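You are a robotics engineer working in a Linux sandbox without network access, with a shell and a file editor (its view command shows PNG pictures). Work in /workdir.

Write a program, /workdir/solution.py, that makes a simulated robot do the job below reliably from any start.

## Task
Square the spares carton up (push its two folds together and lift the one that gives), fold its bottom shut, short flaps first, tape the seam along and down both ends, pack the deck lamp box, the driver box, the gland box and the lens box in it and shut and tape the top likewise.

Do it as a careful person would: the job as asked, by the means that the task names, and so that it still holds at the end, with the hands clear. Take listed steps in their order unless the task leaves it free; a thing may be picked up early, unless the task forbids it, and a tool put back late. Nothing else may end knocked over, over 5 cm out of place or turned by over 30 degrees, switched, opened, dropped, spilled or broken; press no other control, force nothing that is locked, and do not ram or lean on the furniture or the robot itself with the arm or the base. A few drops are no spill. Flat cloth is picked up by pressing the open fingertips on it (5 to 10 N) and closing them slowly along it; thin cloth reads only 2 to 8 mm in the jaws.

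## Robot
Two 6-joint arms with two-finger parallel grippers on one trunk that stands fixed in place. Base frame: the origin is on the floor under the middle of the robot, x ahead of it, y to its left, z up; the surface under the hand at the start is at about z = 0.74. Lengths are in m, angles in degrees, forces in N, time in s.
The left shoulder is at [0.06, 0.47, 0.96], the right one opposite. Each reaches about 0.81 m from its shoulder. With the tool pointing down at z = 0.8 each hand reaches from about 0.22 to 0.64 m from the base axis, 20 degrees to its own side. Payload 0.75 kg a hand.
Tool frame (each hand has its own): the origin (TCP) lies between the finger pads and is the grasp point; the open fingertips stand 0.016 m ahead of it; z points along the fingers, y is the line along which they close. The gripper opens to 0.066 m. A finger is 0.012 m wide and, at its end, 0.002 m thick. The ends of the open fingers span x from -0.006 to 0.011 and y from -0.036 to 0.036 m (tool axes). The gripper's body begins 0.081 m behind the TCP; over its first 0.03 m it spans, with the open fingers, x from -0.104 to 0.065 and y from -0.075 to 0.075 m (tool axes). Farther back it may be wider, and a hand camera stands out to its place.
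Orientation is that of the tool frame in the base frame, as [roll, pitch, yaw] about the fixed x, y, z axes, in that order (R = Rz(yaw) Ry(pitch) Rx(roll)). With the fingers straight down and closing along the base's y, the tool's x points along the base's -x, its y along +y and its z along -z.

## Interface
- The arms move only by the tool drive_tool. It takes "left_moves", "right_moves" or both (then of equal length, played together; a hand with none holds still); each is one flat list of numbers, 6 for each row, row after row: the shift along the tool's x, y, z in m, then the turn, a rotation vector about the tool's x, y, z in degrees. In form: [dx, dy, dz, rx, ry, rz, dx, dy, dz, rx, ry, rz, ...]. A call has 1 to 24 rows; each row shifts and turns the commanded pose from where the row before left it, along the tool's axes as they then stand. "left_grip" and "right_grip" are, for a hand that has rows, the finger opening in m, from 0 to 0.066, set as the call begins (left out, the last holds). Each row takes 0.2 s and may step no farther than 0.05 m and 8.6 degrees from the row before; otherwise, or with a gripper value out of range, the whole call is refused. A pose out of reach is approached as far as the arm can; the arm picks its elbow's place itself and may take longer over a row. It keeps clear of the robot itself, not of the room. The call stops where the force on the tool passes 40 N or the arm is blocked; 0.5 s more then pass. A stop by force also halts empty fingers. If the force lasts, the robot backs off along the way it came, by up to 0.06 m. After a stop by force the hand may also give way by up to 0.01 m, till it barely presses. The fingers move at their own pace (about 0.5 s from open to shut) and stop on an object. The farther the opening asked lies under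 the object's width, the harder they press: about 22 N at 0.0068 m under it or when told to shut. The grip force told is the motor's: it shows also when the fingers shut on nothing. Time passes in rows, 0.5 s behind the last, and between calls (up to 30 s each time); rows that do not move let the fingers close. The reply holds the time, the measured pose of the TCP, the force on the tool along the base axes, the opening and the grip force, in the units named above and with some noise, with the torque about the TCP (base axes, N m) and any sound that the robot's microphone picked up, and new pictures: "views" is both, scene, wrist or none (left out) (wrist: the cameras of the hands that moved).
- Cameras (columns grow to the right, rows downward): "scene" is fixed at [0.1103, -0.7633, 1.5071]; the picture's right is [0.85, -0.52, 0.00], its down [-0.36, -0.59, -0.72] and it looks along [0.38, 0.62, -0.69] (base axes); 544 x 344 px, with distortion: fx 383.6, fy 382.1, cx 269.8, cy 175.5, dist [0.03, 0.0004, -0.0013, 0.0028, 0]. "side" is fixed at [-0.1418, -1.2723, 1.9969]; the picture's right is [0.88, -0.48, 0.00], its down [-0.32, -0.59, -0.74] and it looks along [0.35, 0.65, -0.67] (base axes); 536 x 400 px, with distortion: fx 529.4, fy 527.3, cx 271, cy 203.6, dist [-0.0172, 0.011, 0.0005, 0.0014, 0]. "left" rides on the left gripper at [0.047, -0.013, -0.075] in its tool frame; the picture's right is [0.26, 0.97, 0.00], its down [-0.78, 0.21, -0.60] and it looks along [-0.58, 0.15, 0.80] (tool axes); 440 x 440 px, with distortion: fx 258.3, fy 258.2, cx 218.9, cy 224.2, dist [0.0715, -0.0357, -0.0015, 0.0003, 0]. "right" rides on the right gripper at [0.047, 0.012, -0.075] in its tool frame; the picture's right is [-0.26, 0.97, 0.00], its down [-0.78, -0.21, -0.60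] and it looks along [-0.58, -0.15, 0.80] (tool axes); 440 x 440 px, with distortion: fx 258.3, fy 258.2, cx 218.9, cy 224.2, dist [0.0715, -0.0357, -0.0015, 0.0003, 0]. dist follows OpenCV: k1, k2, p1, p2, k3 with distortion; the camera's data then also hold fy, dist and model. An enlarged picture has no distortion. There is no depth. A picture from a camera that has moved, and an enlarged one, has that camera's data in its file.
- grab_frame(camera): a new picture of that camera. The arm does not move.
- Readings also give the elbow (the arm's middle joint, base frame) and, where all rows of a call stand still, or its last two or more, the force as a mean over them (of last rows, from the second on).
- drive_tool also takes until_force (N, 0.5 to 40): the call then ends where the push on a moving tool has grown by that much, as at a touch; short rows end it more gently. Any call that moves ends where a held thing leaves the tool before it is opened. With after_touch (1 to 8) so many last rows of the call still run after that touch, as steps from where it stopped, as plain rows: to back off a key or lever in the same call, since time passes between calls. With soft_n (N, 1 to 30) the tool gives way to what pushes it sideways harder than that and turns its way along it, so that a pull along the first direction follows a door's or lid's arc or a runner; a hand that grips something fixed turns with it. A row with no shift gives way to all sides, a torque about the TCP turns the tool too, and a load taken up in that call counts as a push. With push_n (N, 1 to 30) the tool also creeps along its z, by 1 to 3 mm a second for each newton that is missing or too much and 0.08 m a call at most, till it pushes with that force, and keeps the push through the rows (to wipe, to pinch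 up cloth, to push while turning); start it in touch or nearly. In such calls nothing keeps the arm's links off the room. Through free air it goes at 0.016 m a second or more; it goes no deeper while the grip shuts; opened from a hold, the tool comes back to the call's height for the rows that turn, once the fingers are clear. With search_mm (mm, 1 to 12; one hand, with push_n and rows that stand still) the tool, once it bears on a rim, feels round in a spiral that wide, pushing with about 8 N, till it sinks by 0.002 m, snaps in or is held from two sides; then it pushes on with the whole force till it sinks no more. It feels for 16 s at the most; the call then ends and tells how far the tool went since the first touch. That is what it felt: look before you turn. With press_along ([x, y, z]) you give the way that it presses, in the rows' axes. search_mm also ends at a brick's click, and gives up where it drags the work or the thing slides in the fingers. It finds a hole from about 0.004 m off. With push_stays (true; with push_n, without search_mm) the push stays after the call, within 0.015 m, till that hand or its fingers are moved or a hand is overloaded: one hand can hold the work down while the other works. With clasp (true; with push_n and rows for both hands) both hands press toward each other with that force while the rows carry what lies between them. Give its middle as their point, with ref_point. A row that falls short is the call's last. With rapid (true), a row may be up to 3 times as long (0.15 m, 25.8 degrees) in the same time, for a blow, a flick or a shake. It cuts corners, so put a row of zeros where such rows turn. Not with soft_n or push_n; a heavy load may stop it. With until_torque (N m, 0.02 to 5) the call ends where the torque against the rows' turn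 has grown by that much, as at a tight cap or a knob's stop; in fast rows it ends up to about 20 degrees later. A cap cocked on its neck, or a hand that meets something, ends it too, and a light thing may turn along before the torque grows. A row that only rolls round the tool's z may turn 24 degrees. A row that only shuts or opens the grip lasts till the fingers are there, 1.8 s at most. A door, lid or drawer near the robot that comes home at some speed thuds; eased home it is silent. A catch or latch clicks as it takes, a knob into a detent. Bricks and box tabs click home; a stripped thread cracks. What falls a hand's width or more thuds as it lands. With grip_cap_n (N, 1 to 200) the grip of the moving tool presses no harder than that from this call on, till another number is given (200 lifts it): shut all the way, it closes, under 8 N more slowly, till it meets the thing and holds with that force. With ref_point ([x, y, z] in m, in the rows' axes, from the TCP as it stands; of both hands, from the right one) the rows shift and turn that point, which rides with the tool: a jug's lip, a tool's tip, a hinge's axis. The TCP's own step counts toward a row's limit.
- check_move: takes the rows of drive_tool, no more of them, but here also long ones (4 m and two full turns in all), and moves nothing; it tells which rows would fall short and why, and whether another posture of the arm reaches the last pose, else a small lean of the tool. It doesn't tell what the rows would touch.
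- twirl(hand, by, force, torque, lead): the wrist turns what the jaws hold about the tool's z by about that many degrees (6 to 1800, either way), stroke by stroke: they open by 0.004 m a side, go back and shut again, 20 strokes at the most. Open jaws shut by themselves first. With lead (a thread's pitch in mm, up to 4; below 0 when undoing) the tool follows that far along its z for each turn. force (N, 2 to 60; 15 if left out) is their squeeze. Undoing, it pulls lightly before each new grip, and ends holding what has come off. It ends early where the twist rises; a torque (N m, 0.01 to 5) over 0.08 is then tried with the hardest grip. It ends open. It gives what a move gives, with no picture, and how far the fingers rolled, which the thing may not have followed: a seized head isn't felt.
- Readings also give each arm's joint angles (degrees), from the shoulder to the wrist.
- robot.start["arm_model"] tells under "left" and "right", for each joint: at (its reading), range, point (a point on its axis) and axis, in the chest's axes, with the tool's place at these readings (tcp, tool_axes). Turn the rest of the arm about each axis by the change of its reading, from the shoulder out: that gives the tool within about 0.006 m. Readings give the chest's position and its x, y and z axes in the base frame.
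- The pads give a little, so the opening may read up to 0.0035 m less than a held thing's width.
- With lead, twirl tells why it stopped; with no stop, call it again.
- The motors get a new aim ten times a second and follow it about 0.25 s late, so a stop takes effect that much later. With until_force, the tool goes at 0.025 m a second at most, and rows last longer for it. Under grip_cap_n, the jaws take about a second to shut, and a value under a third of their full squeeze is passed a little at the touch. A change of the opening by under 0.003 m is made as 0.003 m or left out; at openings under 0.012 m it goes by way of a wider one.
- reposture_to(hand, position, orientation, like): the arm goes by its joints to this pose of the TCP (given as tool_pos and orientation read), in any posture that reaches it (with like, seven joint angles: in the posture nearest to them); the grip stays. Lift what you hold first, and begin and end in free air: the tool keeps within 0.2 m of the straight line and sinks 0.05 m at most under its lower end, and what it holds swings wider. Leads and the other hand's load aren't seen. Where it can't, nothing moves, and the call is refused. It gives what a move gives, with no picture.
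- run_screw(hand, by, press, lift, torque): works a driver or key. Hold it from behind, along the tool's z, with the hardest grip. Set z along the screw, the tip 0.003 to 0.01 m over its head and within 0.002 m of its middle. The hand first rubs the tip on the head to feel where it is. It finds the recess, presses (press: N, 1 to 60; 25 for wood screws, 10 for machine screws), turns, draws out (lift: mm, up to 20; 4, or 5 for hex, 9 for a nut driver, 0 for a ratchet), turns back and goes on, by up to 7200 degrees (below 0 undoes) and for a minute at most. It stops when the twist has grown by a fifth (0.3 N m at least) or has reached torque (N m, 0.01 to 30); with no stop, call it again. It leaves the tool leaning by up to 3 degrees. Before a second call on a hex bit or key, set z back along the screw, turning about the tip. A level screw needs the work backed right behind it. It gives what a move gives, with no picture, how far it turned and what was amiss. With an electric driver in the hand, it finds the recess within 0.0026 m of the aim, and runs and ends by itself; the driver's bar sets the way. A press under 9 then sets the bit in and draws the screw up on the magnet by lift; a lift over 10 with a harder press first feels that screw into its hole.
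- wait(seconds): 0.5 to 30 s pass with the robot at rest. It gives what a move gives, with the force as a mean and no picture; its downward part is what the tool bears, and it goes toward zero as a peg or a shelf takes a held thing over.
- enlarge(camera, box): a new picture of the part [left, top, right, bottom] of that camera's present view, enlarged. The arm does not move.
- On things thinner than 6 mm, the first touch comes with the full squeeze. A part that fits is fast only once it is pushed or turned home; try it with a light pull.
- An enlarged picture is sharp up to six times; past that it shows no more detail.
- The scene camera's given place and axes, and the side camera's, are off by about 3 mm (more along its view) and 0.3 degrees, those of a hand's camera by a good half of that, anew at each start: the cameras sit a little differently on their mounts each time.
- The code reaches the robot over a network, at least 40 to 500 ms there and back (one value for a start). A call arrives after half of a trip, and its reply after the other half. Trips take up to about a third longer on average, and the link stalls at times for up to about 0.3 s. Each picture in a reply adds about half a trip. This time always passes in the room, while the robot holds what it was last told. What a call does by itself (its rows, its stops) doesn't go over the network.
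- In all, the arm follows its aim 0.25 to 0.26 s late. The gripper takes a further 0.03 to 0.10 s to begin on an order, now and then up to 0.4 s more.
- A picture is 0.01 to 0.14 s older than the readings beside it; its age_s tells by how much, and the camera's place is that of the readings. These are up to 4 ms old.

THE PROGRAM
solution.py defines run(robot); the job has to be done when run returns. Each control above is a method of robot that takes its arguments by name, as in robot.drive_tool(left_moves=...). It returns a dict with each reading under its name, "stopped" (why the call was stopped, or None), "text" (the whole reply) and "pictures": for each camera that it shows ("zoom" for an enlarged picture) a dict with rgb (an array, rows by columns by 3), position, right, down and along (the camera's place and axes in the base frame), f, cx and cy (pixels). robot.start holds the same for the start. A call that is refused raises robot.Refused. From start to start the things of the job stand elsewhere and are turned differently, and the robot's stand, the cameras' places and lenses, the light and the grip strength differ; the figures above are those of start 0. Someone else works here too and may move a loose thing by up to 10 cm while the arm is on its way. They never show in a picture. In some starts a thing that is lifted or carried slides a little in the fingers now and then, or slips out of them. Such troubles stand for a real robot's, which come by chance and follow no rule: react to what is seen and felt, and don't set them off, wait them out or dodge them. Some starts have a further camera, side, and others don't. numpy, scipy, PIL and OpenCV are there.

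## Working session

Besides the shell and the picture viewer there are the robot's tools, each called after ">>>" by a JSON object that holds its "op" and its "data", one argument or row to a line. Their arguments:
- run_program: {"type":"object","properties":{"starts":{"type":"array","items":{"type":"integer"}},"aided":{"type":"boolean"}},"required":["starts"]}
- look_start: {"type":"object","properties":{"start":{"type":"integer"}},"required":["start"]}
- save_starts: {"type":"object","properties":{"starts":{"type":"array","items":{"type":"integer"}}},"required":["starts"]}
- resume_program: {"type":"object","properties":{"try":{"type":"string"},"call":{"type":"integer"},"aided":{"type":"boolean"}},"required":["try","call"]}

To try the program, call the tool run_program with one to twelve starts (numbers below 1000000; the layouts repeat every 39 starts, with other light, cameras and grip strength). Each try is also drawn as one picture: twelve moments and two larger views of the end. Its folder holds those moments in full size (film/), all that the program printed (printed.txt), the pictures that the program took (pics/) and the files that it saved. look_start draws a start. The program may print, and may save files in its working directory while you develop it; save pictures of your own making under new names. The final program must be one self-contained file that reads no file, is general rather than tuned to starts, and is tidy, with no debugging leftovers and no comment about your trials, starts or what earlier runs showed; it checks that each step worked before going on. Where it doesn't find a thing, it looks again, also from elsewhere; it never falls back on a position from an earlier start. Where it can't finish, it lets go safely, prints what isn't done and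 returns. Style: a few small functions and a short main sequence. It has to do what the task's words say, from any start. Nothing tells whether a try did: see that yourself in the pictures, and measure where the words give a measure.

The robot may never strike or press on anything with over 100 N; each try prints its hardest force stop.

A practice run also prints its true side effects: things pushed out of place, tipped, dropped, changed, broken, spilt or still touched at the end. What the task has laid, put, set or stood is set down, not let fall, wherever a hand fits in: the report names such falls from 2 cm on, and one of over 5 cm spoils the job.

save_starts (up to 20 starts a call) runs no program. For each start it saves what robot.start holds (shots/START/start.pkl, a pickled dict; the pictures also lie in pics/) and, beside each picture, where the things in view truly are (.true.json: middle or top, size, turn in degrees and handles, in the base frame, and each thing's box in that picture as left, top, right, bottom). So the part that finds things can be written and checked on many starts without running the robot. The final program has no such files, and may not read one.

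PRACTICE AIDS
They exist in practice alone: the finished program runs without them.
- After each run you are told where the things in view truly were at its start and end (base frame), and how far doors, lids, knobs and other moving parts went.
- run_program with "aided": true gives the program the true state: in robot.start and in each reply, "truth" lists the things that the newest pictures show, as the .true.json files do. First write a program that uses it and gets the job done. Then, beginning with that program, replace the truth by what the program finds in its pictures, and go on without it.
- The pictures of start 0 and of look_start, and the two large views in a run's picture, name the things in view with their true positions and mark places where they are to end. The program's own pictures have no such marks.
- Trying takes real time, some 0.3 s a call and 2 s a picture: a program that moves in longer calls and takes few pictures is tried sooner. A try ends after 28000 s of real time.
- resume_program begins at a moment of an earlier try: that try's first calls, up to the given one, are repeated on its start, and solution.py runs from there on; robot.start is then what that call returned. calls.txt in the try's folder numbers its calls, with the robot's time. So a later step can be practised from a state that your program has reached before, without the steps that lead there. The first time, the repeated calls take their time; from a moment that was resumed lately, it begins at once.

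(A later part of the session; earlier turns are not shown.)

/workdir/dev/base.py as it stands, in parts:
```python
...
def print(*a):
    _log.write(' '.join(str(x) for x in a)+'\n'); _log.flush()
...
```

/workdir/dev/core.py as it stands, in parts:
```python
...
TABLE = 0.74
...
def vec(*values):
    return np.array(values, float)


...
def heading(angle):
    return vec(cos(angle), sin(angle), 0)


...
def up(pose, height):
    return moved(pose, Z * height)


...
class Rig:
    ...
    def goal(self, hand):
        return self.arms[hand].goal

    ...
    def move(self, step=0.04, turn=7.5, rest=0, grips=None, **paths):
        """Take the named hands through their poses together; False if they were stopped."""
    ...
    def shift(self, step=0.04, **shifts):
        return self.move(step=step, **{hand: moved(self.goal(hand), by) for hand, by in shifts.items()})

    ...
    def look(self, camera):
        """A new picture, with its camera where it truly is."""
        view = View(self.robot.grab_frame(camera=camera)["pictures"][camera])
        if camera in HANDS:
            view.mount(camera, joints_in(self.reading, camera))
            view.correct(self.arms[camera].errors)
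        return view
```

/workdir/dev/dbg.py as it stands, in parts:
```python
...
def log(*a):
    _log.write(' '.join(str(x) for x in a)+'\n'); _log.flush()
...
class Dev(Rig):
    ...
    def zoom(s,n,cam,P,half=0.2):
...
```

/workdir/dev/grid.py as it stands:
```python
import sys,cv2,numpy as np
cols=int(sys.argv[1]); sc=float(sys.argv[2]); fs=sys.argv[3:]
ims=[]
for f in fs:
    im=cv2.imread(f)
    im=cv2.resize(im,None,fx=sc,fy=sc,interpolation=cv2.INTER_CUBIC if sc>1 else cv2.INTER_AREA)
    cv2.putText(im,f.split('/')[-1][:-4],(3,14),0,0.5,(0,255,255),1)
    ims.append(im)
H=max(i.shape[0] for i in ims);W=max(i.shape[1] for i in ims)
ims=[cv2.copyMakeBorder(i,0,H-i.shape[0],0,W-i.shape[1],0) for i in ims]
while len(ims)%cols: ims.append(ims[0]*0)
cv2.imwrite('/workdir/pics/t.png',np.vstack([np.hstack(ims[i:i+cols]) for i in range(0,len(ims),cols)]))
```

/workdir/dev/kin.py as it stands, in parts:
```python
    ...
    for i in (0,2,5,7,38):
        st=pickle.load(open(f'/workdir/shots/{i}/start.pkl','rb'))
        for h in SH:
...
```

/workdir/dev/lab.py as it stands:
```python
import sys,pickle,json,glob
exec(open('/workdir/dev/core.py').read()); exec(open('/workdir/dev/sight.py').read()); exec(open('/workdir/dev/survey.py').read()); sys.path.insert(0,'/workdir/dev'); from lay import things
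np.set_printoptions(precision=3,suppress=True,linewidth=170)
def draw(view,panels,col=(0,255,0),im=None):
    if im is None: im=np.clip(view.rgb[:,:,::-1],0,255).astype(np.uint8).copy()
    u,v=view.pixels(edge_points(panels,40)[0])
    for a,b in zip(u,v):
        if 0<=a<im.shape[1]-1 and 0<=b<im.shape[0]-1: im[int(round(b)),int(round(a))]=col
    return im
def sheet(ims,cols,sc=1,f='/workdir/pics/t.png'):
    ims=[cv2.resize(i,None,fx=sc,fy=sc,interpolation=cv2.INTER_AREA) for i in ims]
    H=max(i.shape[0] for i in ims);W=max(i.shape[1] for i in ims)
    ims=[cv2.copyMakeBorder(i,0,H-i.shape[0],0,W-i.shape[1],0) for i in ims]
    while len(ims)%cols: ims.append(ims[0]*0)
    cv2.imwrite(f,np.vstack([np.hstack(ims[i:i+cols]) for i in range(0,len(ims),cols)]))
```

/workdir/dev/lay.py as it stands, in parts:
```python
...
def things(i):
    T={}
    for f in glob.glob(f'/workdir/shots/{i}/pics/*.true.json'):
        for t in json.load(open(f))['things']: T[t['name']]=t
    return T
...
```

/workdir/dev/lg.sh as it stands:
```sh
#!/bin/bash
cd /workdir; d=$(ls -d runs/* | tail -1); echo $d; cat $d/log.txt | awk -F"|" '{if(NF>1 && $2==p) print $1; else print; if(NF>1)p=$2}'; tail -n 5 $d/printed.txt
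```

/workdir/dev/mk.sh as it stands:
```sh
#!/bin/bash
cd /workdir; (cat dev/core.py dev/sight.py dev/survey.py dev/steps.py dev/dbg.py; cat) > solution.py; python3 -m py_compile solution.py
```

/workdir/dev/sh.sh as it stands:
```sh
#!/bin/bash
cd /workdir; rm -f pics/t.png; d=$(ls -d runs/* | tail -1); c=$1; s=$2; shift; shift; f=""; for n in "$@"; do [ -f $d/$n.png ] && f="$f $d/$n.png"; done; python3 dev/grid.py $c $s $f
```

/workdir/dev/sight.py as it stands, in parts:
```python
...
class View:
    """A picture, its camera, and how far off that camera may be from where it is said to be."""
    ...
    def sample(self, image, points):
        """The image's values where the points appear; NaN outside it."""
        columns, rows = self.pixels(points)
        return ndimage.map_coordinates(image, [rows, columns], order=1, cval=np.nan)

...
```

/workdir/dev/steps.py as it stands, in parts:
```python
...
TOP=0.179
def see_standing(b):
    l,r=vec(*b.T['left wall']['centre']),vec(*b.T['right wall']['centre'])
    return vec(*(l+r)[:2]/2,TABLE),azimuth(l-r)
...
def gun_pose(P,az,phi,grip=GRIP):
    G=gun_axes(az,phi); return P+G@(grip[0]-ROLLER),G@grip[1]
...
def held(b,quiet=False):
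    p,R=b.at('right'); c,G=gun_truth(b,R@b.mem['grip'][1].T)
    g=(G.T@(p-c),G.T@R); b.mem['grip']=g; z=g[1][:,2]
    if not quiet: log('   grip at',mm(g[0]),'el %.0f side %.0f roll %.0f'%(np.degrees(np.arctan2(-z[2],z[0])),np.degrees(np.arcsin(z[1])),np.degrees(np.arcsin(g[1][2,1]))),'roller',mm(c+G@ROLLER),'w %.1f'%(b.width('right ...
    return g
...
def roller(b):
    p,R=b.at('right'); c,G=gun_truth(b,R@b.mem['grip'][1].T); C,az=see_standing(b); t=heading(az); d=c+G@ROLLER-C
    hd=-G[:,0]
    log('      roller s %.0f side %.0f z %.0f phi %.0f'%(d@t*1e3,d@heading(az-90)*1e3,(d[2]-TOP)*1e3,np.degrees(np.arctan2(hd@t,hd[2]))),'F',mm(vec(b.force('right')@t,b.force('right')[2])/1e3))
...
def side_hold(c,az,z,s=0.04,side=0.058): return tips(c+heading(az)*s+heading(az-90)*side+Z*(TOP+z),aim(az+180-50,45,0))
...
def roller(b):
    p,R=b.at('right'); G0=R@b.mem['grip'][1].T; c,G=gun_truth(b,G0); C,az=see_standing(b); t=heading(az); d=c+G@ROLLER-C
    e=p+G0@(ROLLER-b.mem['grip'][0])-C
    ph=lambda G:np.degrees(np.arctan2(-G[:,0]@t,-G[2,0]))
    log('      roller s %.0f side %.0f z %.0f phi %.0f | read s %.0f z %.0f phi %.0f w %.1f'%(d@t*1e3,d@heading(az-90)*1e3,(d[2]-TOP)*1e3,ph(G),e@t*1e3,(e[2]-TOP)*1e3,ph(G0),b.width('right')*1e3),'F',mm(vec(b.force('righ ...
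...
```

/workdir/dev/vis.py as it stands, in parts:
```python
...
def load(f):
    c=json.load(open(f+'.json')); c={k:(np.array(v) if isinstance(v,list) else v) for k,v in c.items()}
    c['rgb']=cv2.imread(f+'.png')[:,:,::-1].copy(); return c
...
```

View /workdir/pics/t.png

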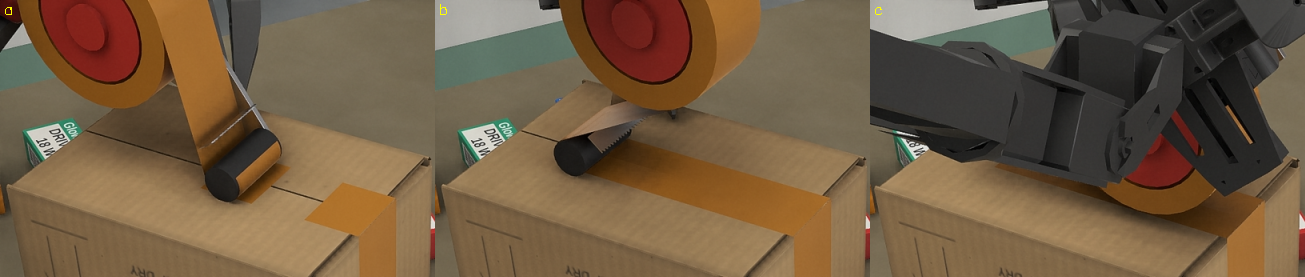

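```bash
cd /workdir; cat >> dev/steps.py <<'E'
def goer(b):
    c,az=see_standing(b); t=heading(az); b.quiet=True; last=[None]
    def go(a,z,phi,**k):
        new=vec(a,z,phi); old=new if last[0] is None else last[0]; n=int(abs(new[2]-old[2])/4)+1; last[0]=new
        L=[old+(new-old)*(i+1)/n for i in range(n)]
        b.move(right=[gun_pose(c+t*a+Z*(TOP+z),az,phi,b.mem['grip']) for a,z,phi in L],**{'step':0.008,'turn':4.5,**k}); log('go',b.n,a,z,phi); roller(b)
    return c,az,t,go
def tape_a(b):
    c,az,t,go=goer(b)
    go(-0.15,-0.05,-50,step=0.02); held(b)
    go(-0.108,-0.05,-50); go(-0.108,-0.02,-50); go(-0.108,0.0,-50); go(-0.108,0.012,-50); go(-0.108,0.024,-45); go(-0.108,0.02,-10); go(-0.10,0.012,25); go(-0.09,0.006,30); go(-0.06,0.006,30)
    b.zoom('a','scene',c+Z*0.2-t*0.05,0.14)
def cut_test(b):
    c,az,t,go=goer(b)
    go(-0.03,0.006,30); go(-0.03,0.03,30); go(-0.01,0.03,30)
    b.zoom('b','scene',c+Z*0.2-t*0.05,0.14)
    for phi in (15,0,-15,-30): go(-0.01,0.03,phi)
    go(0.0,0.03,-30); go(0.01,0.03,-30)
    b.zoom('c','scene',c+Z*0.2-t*0.05,0.14)
E
sed -i 's/log(.go.,b.n,a,z,phi); roller(b)$/_log.write("go %d %g %g %g"%(b.n,*new)); roller(b)/' dev/steps.py
echo "def run(robot): stages(robot,tape_a,cut_test)" | dev/mk.sh
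```

```text
(no output)
```

>>> {"op": "resume_program", "data": {
  "try": "050_start10",
  "call": 180,
  "aided": true
}}

```text
start 10: the program ran to its end; ended at 396 s after 23 calls; force stops 0; side effects: wj carton back bottom is still touched; wj carton front bottom is still touched; wj gun is still touched; picture: runs/054_start10/film.png
truly, at the start (base frame, m): spares carton middle [0.38, -0.175, 0.742], turned -90.0 degrees; deck lamp box middle [0.283, 0.039, 0.761], turned -50.0 degrees; spares carton inside top [0.335, -0.175, 0.818], turned -90.0 degrees; driver box middle [0.468, 0.174, 0.755], turned -34.0 degrees; gland box middle [0.332, 0.234, 0.756], turned 122.0 degrees; lens box middle [0.59, 0.064, 0.753], turned 79.0 degrees; spares carton left bottom flap middle [0.295, -0.14, 0.748], turned to 0.0 degrees (shut 90.0, open 0.0); spares carton left wall middle [0.38, -0.14, 0.748], turned to 2.0 degrees (shut 90.0, open 0.0); spares carton front bottom flap middle [0.291, -0.175, 0.742], turned to 0.0 degrees (shut 90.0, open 0.0); spares carton left top flap middle [0.465, -0.14, 0.748], turned to 0.0 degrees (shut 90.0, open 0.0); spares carton back bottom flap middle [0.291, -0.325, 0.751], turned to 0.0 degrees (shut 90.0, open 0.0); spares carton front top flap middle [0.469, -0.175, 0.742], turned to 0.0 degrees (shut 90.0, open 0.0); spares carton back wall middle [0.38, -0.325, 0.751], turned to 178.0 degrees (shut 90.0, open 0.0); spares carton right bottom flap middle [0.295, -0.36, 0.744], turned to -0.0 degrees (shut 90.0, open 0.0); spares carton right wall middle [0.38, -0.36, 0.744], turned to 2.0 degrees (shut 90.0, open 0.0); spares carton back top flap middle [0.469, -0.325, 0.751], turned to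 0.0 degrees (shut 90.0, open 0.0)
truly, at the end (base frame, m): spares carton middle [0.336, -0.1, 0.866], turned -56.0 degrees; deck lamp box middle [0.472, 0.282, 0.761], turned -90.0 degrees; spares carton inside top [0.4, -0.057, 0.911], turned -56.0 degrees; driver box middle [0.382, 0.282, 0.755], turned -91.0 degrees; gland box middle [0.292, 0.28, 0.756], turned 0.0 degrees; lens box middle [0.59, 0.064, 0.753], turned 79.0 degrees; spares carton left bottom flap middle [0.36, 0.001, 0.912], turned to 92.2 degrees (shut 90.0, open 0.0); red tape gun middle [0.462, -0.15, 1.044], turned 122.0 degrees; spares carton left wall middle [0.34, 0.034, 0.866], turned to 87.7 degrees (shut 90.0, open 0.0); spares carton front bottom flap middle [0.368, -0.079, 0.917], turned to 90.4 degrees (shut 90.0, open 0.0); spares carton back bottom flap middle [0.435, -0.041, 0.917], turned to 90.4 degrees (shut 90.0, open 0.0); spares carton back wall middle [0.467, -0.02, 0.866], turned to 92.3 degrees (shut 90.0, open 0.0); spares carton right bottom flap middle [0.443, -0.12, 0.912], turned to 92.5 degrees (shut 90.0, open 0.0); spares carton left top flap middle [0.34, 0.034, 0.781], turned to -0.0 degrees (shut 90.0, open 0.0); spares carton back top flap middle [0.466, -0.02, 0.778], turned to 1.5 degrees (shut 90.0, open 0.0); spares carton front top flap middle [0.336, -0.099, 0.778], turned to 1.0 degrees (shut 90.0, open 0.0)
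truly, parts that move: spares carton left bottom flap turns from 90 (shut) to 0 (open) degrees: 0 at the start, 0 to 92.3 on the way, 92.2 at the end; spares carton left wall turns from 90 (shut) to 0 (open) degrees: 2 at the start, 2 to 87.7 on the way, 87.7 at the end; spares carton front bottom flap turns from 90 (shut) to 0 (open) degrees: 0 at the start, 0 to 90.4 on the way, 90.4 at the end; spares carton left top flap turns from 90 (shut) to 0 (open) degrees: 0 at the start, 0 to 0 on the way, -0 at the end; spares carton back bottom flap turns from 90 (shut) to 0 (open) degrees: 0 at the start, 0 to 90.4 on the way, 90.4 at the end; spares carton front top flap turns from 90 (shut) to 0 (open) degrees: 0 at the start, 0 to 1 on the way, 1 at the end; spares carton back wall turns from 90 (shut) to 0 (open) degrees: 178 at the start, 92.3 to 178 on the way, 92.3 at the end; spares carton right bottom flap turns from 90 (shut) to 0 (open) degrees: -0 at the start, -0 to 92.6 on the way, 92.5 at the end
```

```bash
cd /workdir; dev/lg.sh; dev/sh.sh 3 0.8 a b c
```

```text
runs/054_start10
resumed 0.0000 ../052_start10/hist.pkl call 181
== tape_a after call 181 t 359.6
go 182 -0.15 -0.05 -50      roller s -151 side -1 z -48 phi -49 | read s -151 z -52 phi -50 w 21.7 F [3,-3] T 0.16
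   grip at [-39,-19,-7] el 80 side -0 roll 0 roller [484,-186,871] w 21.7 32.4 [-0.18, -0.02, -0.11]
   ! heard: rip
go 183 -0.108 -0.05 -50      roller s -126 side 3 z -54 phi -48 | read s -125 z -53 phi -48 w 22.0 F [-9,-6] T 0.69
   ! heard: rip
go 184 -0.108 -0.02 -50      roller s -126 side 3 z -32 phi -46 | read s -123 z -28 phi -48 w 22.0 F [-5,-8] T 0.68
   ! heard: rip
go 185 -0.108 0 -50      roller s -125 side 1 z -11 phi -47 | read s -122 z -7 phi -48 w 22.0 F [-5,-9] T 0.61
   ! heard: rip
go 186 -0.108 0.012 -50      roller s -115 side 2 z 9 phi -48 | read s -112 z 14 phi -50 w 22.0 F [-2,-5] T -0.03
go 187 -0.108 0.024 -45      roller s -111 side 0 z 19 phi -44 | read s -108 z 23 phi -45 w 22.0 F [0,-9] T 0.05
go 188 -0.108 0.02 -10      roller s -113 side 3 z 18 phi -10 | read s -109 z 20 phi -10 w 21.7 F [-1,-7] T -0.02
go 189 -0.1 0.012 25      roller s -107 side 3 z 12 phi 25 | read s -100 z 13 phi 25 w 21.7 F [-2,-3] T -0.06
go 190 -0.09 0.006 30      roller s -102 side 4 z 12 phi 32 | read s -94 z 13 phi 31 w 21.7 F [-4,-1] T 0.18
   ! heard: rip
go 191 -0.06 0.006 30      roller s -73 side 3 z 11 phi 32 | read s -66 z 13 phi 31 w 21.7 F [-3,0] T 0.17
== cut_test after call 193 t 380.6
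   ! heard: rip
go 194 -0.03 0.006 30      roller s -44 side 3 z 13 phi 32 | read s -35 z 12 phi 31 w 21.7 F [-4,0] T 0.14
go 195 -0.03 0.03 30      roller s -35 side 2 z 27 phi 30 | read s -27 z 29 phi 29 w 21.7 F [0,-8] T -0.13
go 196 -0.01 0.03 30      roller s -17 side 2 z 27 phi 30 | read s -10 z 28 phi 30 w 21.7 F [-5,-5] T -0.22
go 198 -0.01 0.03 15      roller s -18 side 3 z 27 phi 16 | read s -10 z 29 phi 15 w 21.7 F [4,-4] T -0.18
go 199 -0.01 0.03 0      roller s -16 side -4 z 25 phi 0 | read s -9 z 28 phi 0 w 21.7 F [3,-5] T -0.13
go 200 -0.01 0.03 -15      roller s -16 side 1 z 25 phi -14 | read s -10 z 27 phi -15 w 21.7 F [1,-5] T -0.04
go 201 -0.01 0.03 -30      roller s -15 side 1 z 25 phi -29 | read s -11 z 26 phi -30 w 21.7 F [1,0] T 0.09
go 202 0 0.03 -30      roller s -5 side 2 z 24 phi -30 | read s -1 z 26 phi -30 w 21.7 F [-2,-4] T 0.08
go 203 0.01 0.03 -30      roller s 5 side 2 z 27 phi -30 | read s 8 z 27 phi -30 w 21.7 F [0,-4] T 0.13
```

View /workdir/pics/t.png

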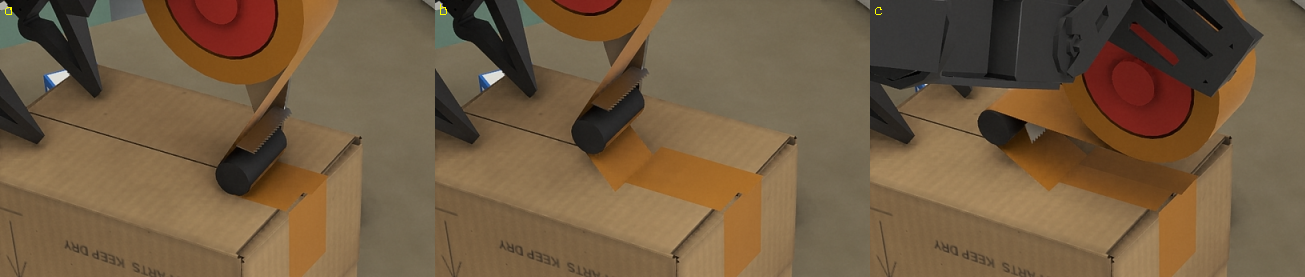

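```bash
cd /workdir; cat >> dev/steps.py <<'E'
def cut_test(b):
    c,az,t,go=goer(b)
    go(0.01,0.03,-30); go(0.01,0.03,30)
    for z in (0.04,0.05,0.06,0.08,0.1,0.13): 
        go(0.01,z,30)
        if z==0.06: b.zoom('a','scene',c+Z*0.2-t*0.05,0.14)
    b.zoom('b','scene',c+Z*0.25-t*0.05,0.2)
    go(0.01,0.13,0); go(0.01,0.13,-40)
    b.zoom('c','scene',c+Z*0.25-t*0.05,0.2)
E
echo "def run(robot): stages(robot,cut_test)" | dev/mk.sh
```

```text
(no output)
```

>>> {"op": "resume_program", "data": {
  "try": "054_start10",
  "call": 202,
  "aided": true
}}

```text
start 10: the program ran to its end; ended at 419 s after 14 calls; force stops 0; side effects: wj carton back bottom is still touched; wj carton front bottom is still touched; wj gun is still touched; picture: runs/055_start10/film.png
truly, at the start (base frame, m): spares carton middle [0.38, -0.175, 0.742], turned -90.0 degrees; deck lamp box middle [0.283, 0.039, 0.761], turned -50.0 degrees; spares carton inside top [0.335, -0.175, 0.818], turned -90.0 degrees; driver box middle [0.468, 0.174, 0.755], turned -34.0 degrees; gland box middle [0.332, 0.234, 0.756], turned 122.0 degrees; lens box middle [0.59, 0.064, 0.753], turned 79.0 degrees; spares carton left bottom flap middle [0.295, -0.14, 0.748], turned to 0.0 degrees (shut 90.0, open 0.0); spares carton left wall middle [0.38, -0.14, 0.748], turned to 2.0 degrees (shut 90.0, open 0.0); spares carton front bottom flap middle [0.291, -0.175, 0.742], turned to 0.0 degrees (shut 90.0, open 0.0); spares carton left top flap middle [0.465, -0.14, 0.748], turned to 0.0 degrees (shut 90.0, open 0.0); spares carton back bottom flap middle [0.291, -0.325, 0.751], turned to 0.0 degrees (shut 90.0, open 0.0); spares carton front top flap middle [0.469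, -0.175, 0.742], turned to 0.0 degrees (shut 90.0, open 0.0); spares carton back wall middle [0.38, -0.325, 0.751], turned to 178.0 degrees (shut 90.0, open 0.0); spares carton right bottom flap middle [0.295, -0.36, 0.744], turned to -0.0 degrees (shut 90.0, open 0.0); spares carton right wall middle [0.38, -0.36, 0.744], turned to 2.0 degrees (shut 90.0, open 0.0); spares carton back top flap middle [0.469, -0.325, 0.751], turned to 0.0 degrees (shut 90.0, open 0.0)
truly, at the end (base frame, m): spares carton middle [0.336, -0.1, 0.866], turned -56.0 degrees; deck lamp box middle [0.472, 0.282, 0.761], turned -90.0 degrees; spares carton inside top [0.4, -0.057, 0.911], turned -56.0 degrees; driver box middle [0.382, 0.282, 0.755], turned -91.0 degrees; gland box middle [0.292, 0.28, 0.756], turned 0.0 degrees; lens box middle [0.59, 0.064, 0.753], turned 79.0 degrees; spares carton left bottom flap middle [0.36, 0.001, 0.912], turned to 92.2 degrees (shut 90.0, open 0.0); red tape gun middle [0.457, -0.144, 1.148], turned 122.0 degrees; spares carton left wall middle [0.34, 0.034, 0.866], turned to 87.7 degrees (shut 90.0, open 0.0); spares carton front bottom flap middle [0.368, -0.079, 0.917], turned to 90.4 degrees (shut 90.0, open 0.0); spares carton back bottom flap middle [0.435, -0.041, 0.917], turned to 90.4 degrees (shut 90.0, open 0.0); spares carton back wall middle [0.467, -0.02, 0.866], turned to 92.3 degrees (shut 90.0, open 0.0); spares carton right bottom flap middle [0.443, -0.12, 0.912], turned to 92.5 degrees (shut 90.0, open 0.0); spares carton left top flap middle [0.34, 0.034, 0.781], turned to -0.0 degrees (shut 90.0, open 0.0); spares carton front top flap middle [0.336, -0.099, 0.778], turned to 1.0 degrees (shut 90.0, open 0.0); spares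 carton back top flap middle [0.466, -0.02, 0.778], turned to 1.5 degrees (shut 90.0, open 0.0)
truly, parts that move: spares carton left bottom flap turns from 90 (shut) to 0 (open) degrees: 0 at the start, 0 to 92.3 on the way, 92.2 at the end; spares carton left wall turns from 90 (shut) to 0 (open) degrees: 2 at the start, 2 to 87.7 on the way, 87.7 at the end; spares carton front bottom flap turns from 90 (shut) to 0 (open) degrees: 0 at the start, 0 to 90.4 on the way, 90.4 at the end; spares carton left top flap turns from 90 (shut) to 0 (open) degrees: 0 at the start, 0 to 0 on the way, -0 at the end; spares carton back bottom flap turns from 90 (shut) to 0 (open) degrees: 0 at the start, 0 to 90.4 on the way, 90.4 at the end; spares carton front top flap turns from 90 (shut) to 0 (open) degrees: 0 at the start, 0 to 1 on the way, 1 at the end; spares carton back wall turns from 90 (shut) to 0 (open) degrees: 178 at the start, 92.3 to 178 on the way, 92.3 at the end; spares carton right bottom flap turns from 90 (shut) to 0 (open) degrees: -0 at the start, -0 to 92.6 on the way, 92.5 at the end
```

```bash
cd /workdir; dev/lg.sh; dev/sh.sh 3 0.8 a b c
```

```text
runs/055_start10
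resumed 0.0001 ../054_start10/hist.pkl call 204
== cut_test after call 204 t 395.7
go 205 0.01 0.03 -30      roller s 4 side 2 z 26 phi -30 | read s 8 z 27 phi -30 w 21.7 F [-2,-5] T 0.05
go 207 0.01 0.03 30      roller s 4 side 2 z 26 phi 30 | read s 11 z 26 phi 29 w 21.7 F [-5,-5] T -0.27
go 208 0.01 0.04 30      roller s 5 side 2 z 39 phi 29 | read s 11 z 40 phi 30 w 21.7 F [0,-7] T -0.16
go 209 0.01 0.05 30      roller s 6 side 2 z 48 phi 30 | read s 13 z 49 phi 30 w 21.7 F [0,-8] T -0.23
go 210 0.01 0.06 30      roller s 5 side 2 z 59 phi 30 | read s 13 z 59 phi 30 w 21.7 F [1,-7] T -0.20
go 212 0.01 0.08 30      roller s 5 side 2 z 80 phi 30 | read s 13 z 81 phi 30 w 21.7 F [1,-6] T -0.16
   ! heard: snap
go 213 0.01 0.1 30      roller s 4 side 2 z 98 phi 30 | read s 12 z 99 phi 30 w 21.7 F [0,-8] T -0.21
go 214 0.01 0.13 30      roller s 4 side 2 z 128 phi 30 | read s 11 z 129 phi 30 w 21.7 F [0,-7] T -0.21
go 216 0.01 0.13 0      roller s 5 side 2 z 128 phi -0 | read s 11 z 128 phi -0 w 21.7 F [4,-3] T -0.03
   ! leeway right -57.194928621839495
   ! right hand out of reach, approached as far as the arm can: row 17 (row 17: the arm can't take that pose from this posture; short by 0.008 m and 4.0 degrees)
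go 217 0.01 0.13 -40      roller s 11 side 0 z 131 phi -29 | read s 15 z 130 phi -29 w 21.7 F [2,-3] T 0.12
```

View /workdir/pics/t.png

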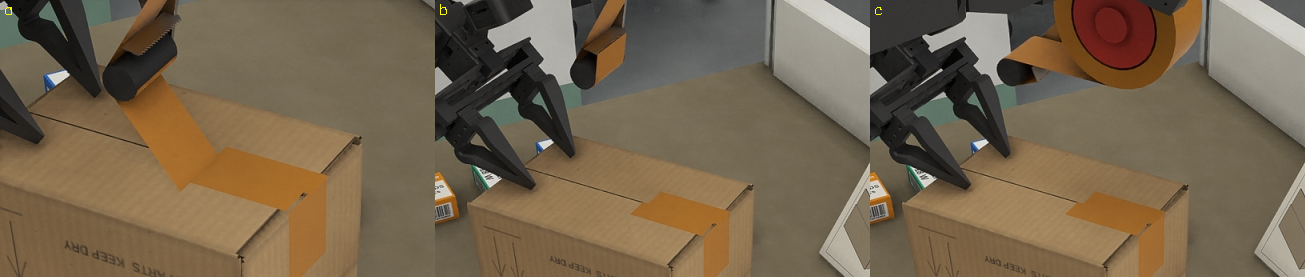

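```bash
cd /workdir; cat >> dev/steps.py <<'E'
def tape_b(b):
    c,az,t,go=goer(b)
    go(-0.06,0.006,30); go(-0.06,0.005,-5); go(-0.03,0.005,-5); go(0.0,0.005,-5)
    b.quiet=False
    b.move(left=[up(b.goal('left'),0.04),side_hold(c,az,0.04,0.07,0.07),side_hold(c,az,0.02)],grips={'left':0.0})
    b.move(left=side_hold(c,az,-0.02),step=0.01); b.quiet=True
    go(0.035,0.005,-5); go(0.07,0.005,-5); go(0.105,0.005,0); go(0.11,0.006,45); go(0.13,0.002,60); go(0.134,-0.012,70); go(0.108,-0.016,72); go(0.108,-0.035,72); go(0.108,-0.06,72)
    go(0.112,-0.06,45); go(0.15,-0.05,45)
    b.zoom('a','side',c+t*0.1+Z*0.2,0.2)
    go(0.2,0.0,45); go(0.2,0.05,30)
    b.move(left=up(b.goal('left'),0.06)); b.shift(left=vec(0,0.15,0.05))
    b.zoom('b','side',c+Z*0.15,0.17); b.zoom('c','scene',c+Z*0.15,0.17)
E
echo "def run(robot): stages(robot,tape_b)" | dev/mk.sh
```

```text
(no output)
```

>>> {"op": "resume_program", "data": {
  "try": "054_start10",
  "call": 190,
  "aided": true
}}

```text
start 10: the program ran to its end; ended at 424 s after 24 calls; force stops 0; side effects: wj gun is still touched; picture: runs/056_start10/film.png
truly, at the start (base frame, m): spares carton middle [0.38, -0.175, 0.742], turned -90.0 degrees; deck lamp box middle [0.283, 0.039, 0.761], turned -50.0 degrees; spares carton inside top [0.335, -0.175, 0.818], turned -90.0 degrees; driver box middle [0.468, 0.174, 0.755], turned -34.0 degrees; gland box middle [0.332, 0.234, 0.756], turned 122.0 degrees; lens box middle [0.59, 0.064, 0.753], turned 79.0 degrees; spares carton left bottom flap middle [0.295, -0.14, 0.748], turned to 0.0 degrees (shut 90.0, open 0.0); spares carton left wall middle [0.38, -0.14, 0.748], turned to 2.0 degrees (shut 90.0, open 0.0); spares carton front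 bottom flap middle [0.291, -0.175, 0.742], turned to 0.0 degrees (shut 90.0, open 0.0); spares carton left top flap middle [0.465, -0.14, 0.748], turned to 0.0 degrees (shut 90.0, open 0.0); spares carton back bottom flap middle [0.291, -0.325, 0.751], turned to 0.0 degrees (shut 90.0, open 0.0); spares carton front top flap middle [0.469, -0.175, 0.742], turned to 0.0 degrees (shut 90.0, open 0.0); spares carton back wall middle [0.38, -0.325, 0.751], turned to 178.0 degrees (shut 90.0, open 0.0); spares carton right bottom flap middle [0.295, -0.36, 0.744], turned to -0.0 degrees (shut 90.0, open 0.0); spares carton right wall middle [0.38, -0.36, 0.744], turned to 2.0 degrees (shut 90.0, open 0.0); spares carton back top flap middle [0.469, -0.325, 0.751], turned to 0.0 degrees (shut 90.0, open 0.0)
truly, at the end (base frame, m): spares carton middle [0.341, -0.106, 0.866], turned -55.0 degrees; deck lamp box middle [0.472, 0.282, 0.761], turned -90.0 degrees; spares carton inside top [0.404, -0.062, 0.911], turned -55.0 degrees; driver box middle [0.382, 0.282, 0.755], turned -91.0 degrees; gland box middle [0.292, 0.28, 0.756], turned 0.0 degrees; lens box middle [0.59, 0.064, 0.753], turned 79.0 degrees; red tape gun middle [0.261, 0.154, 1.013], turned -63.0 degrees; spares carton left bottom flap middle [0.362, -0.005, 0.912], turned to 92.2 degrees (shut 90.0, open 0.0); spares carton left wall middle [0.341, 0.028, 0.866], turned to 87.7 degrees (shut 90.0, open 0.0); spares carton back bottom flap middle [0.438, -0.044, 0.917], turned to 90.4 degrees (shut 90.0, open 0.0); spares carton back wall middle [0.47, -0.023, 0.866], turned to 92.3 degrees (shut 90.0, open 0.0); spares carton front bottom flap middle [0.372, -0.084, 0.917], turned to 90.3 degrees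 (shut 90.0, open 0.0); spares carton left top flap middle [0.341, 0.028, 0.782], turned to -0.0 degrees (shut 90.0, open 0.0); spares carton right bottom flap middle [0.449, -0.124, 0.912], turned to 92.5 degrees (shut 90.0, open 0.0); spares carton back top flap middle [0.469, -0.023, 0.778], turned to 1.5 degrees (shut 90.0, open 0.0); spares carton right wall middle [0.469, -0.156, 0.866], turned to 87.7 degrees (shut 90.0, open 0.0)
truly, parts that move: spares carton left bottom flap turns from 90 (shut) to 0 (open) degrees: 0 at the start, 0 to 92.3 on the way, 92.2 at the end; spares carton left wall turns from 90 (shut) to 0 (open) degrees: 2 at the start, 2 to 87.7 on the way, 87.7 at the end; spares carton front bottom flap turns from 90 (shut) to 0 (open) degrees: 0 at the start, 0 to 90.4 on the way, 90.3 at the end; spares carton left top flap turns from 90 (shut) to 0 (open) degrees: 0 at the start, 0 to 0 on the way, -0 at the end; spares carton back bottom flap turns from 90 (shut) to 0 (open) degrees: 0 at the start, 0 to 90.4 on the way, 90.4 at the end; spares carton front top flap turns from 90 (shut) to 0 (open) degrees: 0 at the start, 0 to 1 on the way, 1 at the end; spares carton back wall turns from 90 (shut) to 0 (open) degrees: 178 at the start, 92.3 to 178 on the way, 92.3 at the end; spares carton right bottom flap turns from 90 (shut) to 0 (open) degrees: -0 at the start, -0 to 92.6 on the way, 92.5 at the end
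```

```bash
cd /workdir; dev/lg.sh; dev/sh.sh 3 0.8 a b c
```

```text
runs/056_start10
resumed 0.0004 ../054_start10/hist.pkl call 193
== tape_b after call 193 t 380.6
go 194 -0.06 0.006 30      roller s -72 side 4 z 12 phi 32 | read s -65 z 13 phi 31 w 21.7 F [-4,-1] T 0.15
   ! heard: rip
go 195 -0.06 0.005 -5      roller s -62 side -1 z 11 phi -6 | read s -58 z 14 phi -6 w 21.7 F [2,0] T -0.25
   ! heard: rip
go 196 -0.03 0.005 -5      roller s -36 side 2 z 11 phi -6 | read s -30 z 13 phi -6 w 21.7 F [-3,1] T -0.20
   ! heard: rip
go 197 0 0.005 -5      roller s -3 side 5 z 12 phi -6 | read s 0 z 13 phi -6 w 21.7 F [-3,1] T -0.20
#198 L[431,18,952] e[0,1,2] F[-5,4,0] w0  | bbf 90 fbf 90 lbf 92 rbf 92 rw 88 c[0.336,-0.099,0.866] y-57 t90
#199 L[433,11,935] e[2,-5,25] F[3,-1,15] w0  
   ! heard: rip
go 200 0.035 0.005 -5      roller s 31 side 2 z 11 phi -6 | read s 36 z 12 phi -6 w 21.7 F [-3,2] T -0.22
   ! heard: rip
go 201 0.07 0.005 -5      roller s 66 side 2 z 11 phi -6 | read s 71 z 12 phi -6 w 21.7 F [-3,0] T -0.18
   ! heard: rip
go 202 0.105 0.005 0      roller s 101 side 6 z 11 phi -1 | read s 105 z 11 phi -0 w 21.7 F [-5,-1] T -0.15
go 203 0.11 0.006 45      roller s 103 side 0 z 11 phi 45 | read s 108 z 10 phi 46 w 21.7 F [-7,0] T 0.13
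go 204 0.13 0.002 60      roller s 125 side -1 z -0 phi 59 | read s 131 z -2 phi 60 w 21.7 F [-7,-3] T -0.30
go 205 0.134 -0.012 70      roller s 127 side 0 z -15 phi 69 | read s 134 z -18 phi 69 w 21.7 F [-10,-4] T -0.35
   ! heard: rip
go 206 0.108 -0.016 72      roller s 126 side -4 z -27 phi 66 | read s 126 z -20 phi 70 w 22.5 F [15,-6] T -0.76
   ! heard: rip
go 207 0.108 -0.035 72      roller s 126 side -6 z -51 phi 66 | read s 125 z -43 phi 70 w 22.5 F [4,-2] T -0.83
go 208 0.108 -0.06 72      roller s 125 side -4 z -73 phi 67 | read s 124 z -66 phi 71 w 22.5 F [5,-1] T -0.78
go 209 0.112 -0.06 45      roller s 126 side -3 z -65 phi 41 | read s 121 z -60 phi 45 w 22.5 F [7,-7] T -0.27
go 210 0.15 -0.05 45      roller s 162 side -1 z -58 phi 41 | read s 156 z -54 phi 45 w 22.5 F [-8,-4] T -0.22
   ! heard: snap
go 212 0.2 0 45      roller s 213 side -1 z -9 phi 40 | read s 207 z -5 phi 45 w 22.5 F [-8,-4] T -0.21
#213 R[247,198,1028] e[0,0,0] F[0,-3,-4] w22 stopped in row 6 (right hand): the arm was blocked; the commanded pose is n | bbf 90 fbf 90 lbf 92 rbf 92 rw 88 c[0.341,-0.106,0.866] y-55 t90
go 213 0.2 0.05 30      roller s 210 side -6 z -45 phi 40 | read s 204 z -42 phi 43 w 22.5 F [-2,-4] T -0.18
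```

View /workdir/pics/t.png

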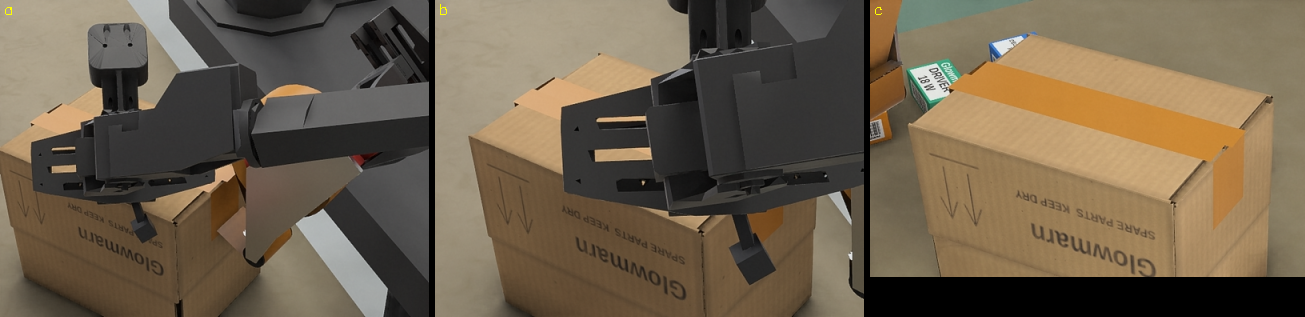

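```bash
cd /workdir; cat dev/lay.py; cat > /tmp/a.py <<'E'
exec(open('/workdir/dev/lab.py').read())
rows=[]
for i in range(39):
    T=things(i); t=T.get('spares carton'); g=T.get('red tape gun')
    rows.append((i,t['centre'][:2],round(t['yaw']+90) if t else None))
print(sorted(rows,key=lambda r:r[1][0]))
E
python3 /tmp/a.py
```

```text
import json,glob,numpy as np,cv2,pickle
def things(i):
    T={}
    for f in glob.glob(f'/workdir/shots/{i}/pics/*.true.json'):
        for t in json.load(open(f))['things']: T[t['name']]=t
    return T
if __name__=='__main__':
    names=set()
    ims=[]
    for i in range(39):
        T=things(i); names|=set(T)
        S=230; im=np.full((int(.95*S),int(1.35*S*0.66/0.66)-60,3),255,np.uint8)
        def px(x,y): return (int((0.38-y)*200),int((1.0-x)*200))
        im=np.full((200,240,3),255,np.uint8)
        def rect(c,sx,sy,yaw,col):
            a=np.radians(yaw); e=np.array([np.cos(a),np.sin(a)]); f=np.array([-e[1],e[0]])
            P=[np.array(c[:2])+e*sx/2*s+f*sy/2*t for s,t in((1,1),(1,-1),(-1,-1),(-1,1))]
            cv2.polylines(im,[np.array([px(*p) for p in P])],True,col,1)
        for n,t in T.items():
            if n=='spares carton':
                a=np.radians(t['yaw']); c=np.array(t['centre'][:2])+0.075*np.array([np.cos(a),np.sin(a)])
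                rect(c,0.37,0.25,t['yaw'],(0,100,200)); rect(t['centre'],0.22,0.25,t['yaw'],(0,100,200))
            elif 'size' in t and 'centre' in t: rect(t['centre'],t['size'][0],t['size'][1],t['yaw'],(0,0,255) if 'gun' in n else (200,0,0) if 'box' in n else (0,150,0))
        for y in(.47,-.47): cv2.circle(im,px(0.06,y),4,(0,0,0),-1)
        cv2.circle(im,px(0.4,0),1,(0,0,0),-1)
        cv2.putText(im,str(i),(2,12),0,0.45,(0,0,0),1); cv2.rectangle(im,(0,0),(239,199),(128,128,128))
        ims.append(im)
    ims+= [ims[0]*0]*3
    cv2.imwrite('/workdir/pics/t.png',np.vstack([np.hstack(ims[i:i+7]) for i in range(0,42,7)]))
    print(names)Traceback (most recent call last):
  File "/tmp/a.py", line 5, in <module>
    rows.append((i,t['centre'][:2],round(t['yaw']+90) if t else None))
                   ~^^^^^^^^^^
TypeError: 'NoneType' object is not subscriptable
```

```bash
cd /workdir; cat > /tmp/a.py <<'E'
exec(open('/workdir/dev/lab.py').read())
def ortho(i,h=0.0,cell=0.004):
    S=pickle.load(open(f'/workdir/shots/{i}/start.pkl','rb'))
    xs=np.arange(0.85,0.0,-cell); ys=np.arange(0.45,-0.85,-cell)
    P=np.stack([*np.meshgrid(xs,ys,indexing='ij'),np.full((len(xs),len(ys)),TABLE+h)],-1)
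    im=np.zeros(P.shape,np.uint8)
    for cam in ('side','scene'):
        if cam in S['pictures']:
            v=View(S['pictures'][cam]); c=np.stack([v.sample(v.rgb[...,k],P) for k in (2,1,0)],-1); ok=np.isfinite(c[...,0])&((c.max(-1)>70)|(im.max(-1)==0)); im[ok]=np.clip(c[ok],0,255)
    for x in (0.2,0.4,0.6): im[int((0.85-x)/cell),::4]=255
    for y in (0,-0.4): im[::4,int((0.45-y)/cell)]=255
    cv2.putText(im,str(i),(2,14),0,0.5,(0,255,255),1); return im
rows=[]
for i in range(39):
    T=things(i); t=T.get('spares carton')
    if t: rows.append((i,*t['centre'][:2],round(t['yaw']+90)))
rows.sort(key=lambda r:r[1]); print(rows)
sel=[r[0] for r in rows[:10]]+[r[0] for r in rows[-2:]]
sheet([ortho(i) for i in sel],4,1)
E
python3 /tmp/a.py
```

```text
[(18, 0.272, -0.229, 3), (26, 0.273, -0.207, 5), (16, 0.289, -0.263, 31), (37, 0.291, -0.23, 20), (31, 0.301, -0.168, 13), (9, 0.317, -0.207, 12), (3, 0.326, -0.15, -20), (19, 0.336, -0.204, 28), (35, 0.337, -0.16, 4), (36, 0.34, -0.165, 24), (4, 0.341, -0.141, -20), (25, 0.352, -0.149, 12), (30, 0.356, -0.186, -6), (8, 0.359, -0.234, 10), (28, 0.359, -0.163, 15), (29, 0.361, -0.195, 0), (5, 0.369, -0.319, -11), (6, 0.38, -0.175, 0), (10, 0.38, -0.175, 0), (12, 0.38, -0.225, 0), (2, 0.383, -0.282, 22), (14, 0.386, -0.14, 37), (1, 0.388, -0.267, -15), (38, 0.396, -0.298, -19), (21, 0.397, -0.179, 3), (11, 0.42, -0.181, -20), (23, 0.43, -0.21, -23), (22, 0.431, -0.069, 11), (0, 0.434, -0.234, -10), (32, 0.447, -0.157, 7), (20, 0.453, -0.211, -22), (33, 0.453, -0.213, 16), (13, 0.454, -0.168, -14), (24, 0.458, -0.149, 3), (15, 0.48, -0.175, 0), (34, 0.485, -0.167, 1), (7, 0.497, -0.298, 15)]
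```

View /workdir/pics/t.png

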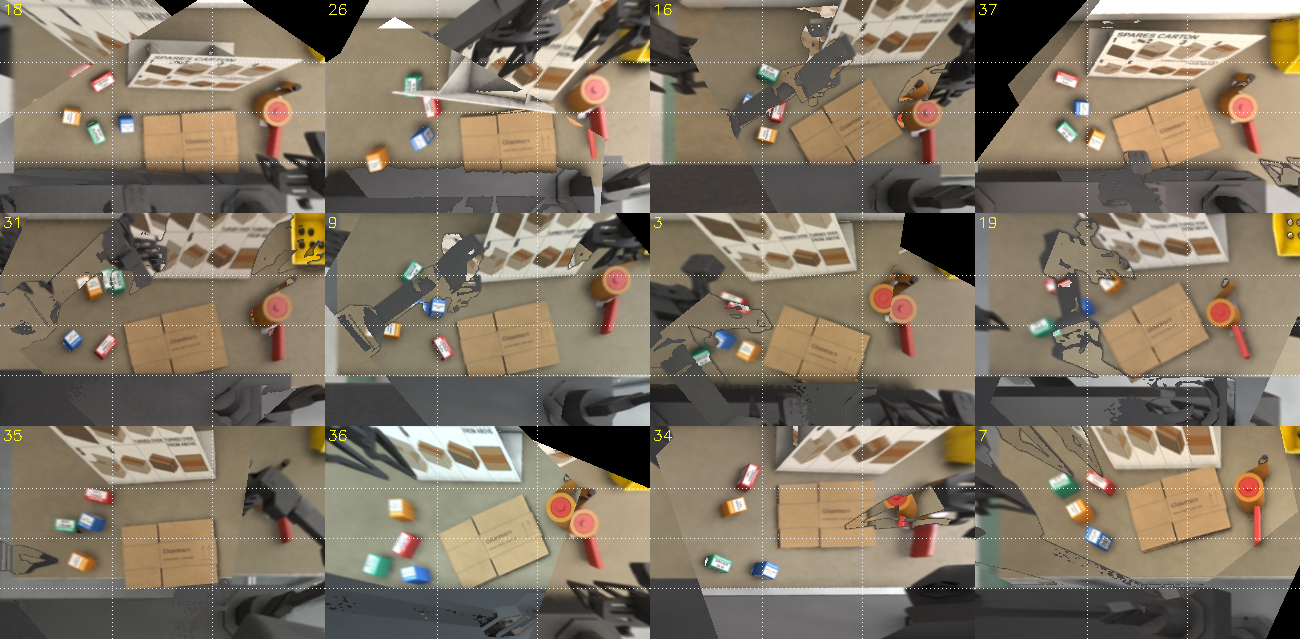

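```bash
cd /workdir; cat > /tmp/a.py <<'E'
exec(open('/workdir/dev/lab.py').read())
def ortho(i,cam,h=0.0,cell=0.003):
    S=pickle.load(open(f'/workdir/shots/{i}/start.pkl','rb'))
    xs=np.arange(0.3,-0.15,-cell); ys=np.arange(0.6,-0.65,-cell)
    P=np.stack([*np.meshgrid(xs,ys,indexing='ij'),np.full((len(xs),len(ys)),TABLE+h)],-1)
    v=View(S['pictures'][cam]); c=np.stack([v.sample(v.rgb[...,k],P) for k in (2,1,0)],-1); im=np.clip(np.nan_to_num(c)*1.4,0,255).astype(np.uint8)
    for x in (0.2,0.1,0): im[int((0.3-x)/cell),::4]=(0,255,0)
    for y in (0,-0.47,0.47): im[::4,int((0.6-y)/cell)]=(0,255,0)
    cv2.putText(im,'%d %s %s'%(i,cam,v.eye.round(1)),(2,14),0,0.45,(0,255,255),1); return im
ims=[]
for i in (10,26,18,35,36,7):
    S=pickle.load(open(f'/workdir/shots/{i}/start.pkl','rb'))
    for cam in ('scene','side'):
        if cam in S['pictures']: ims.append(ortho(i,cam,0.09))
sheet(ims,3,1)
E
python3 /tmp/a.py
```

```text
(no output)
```

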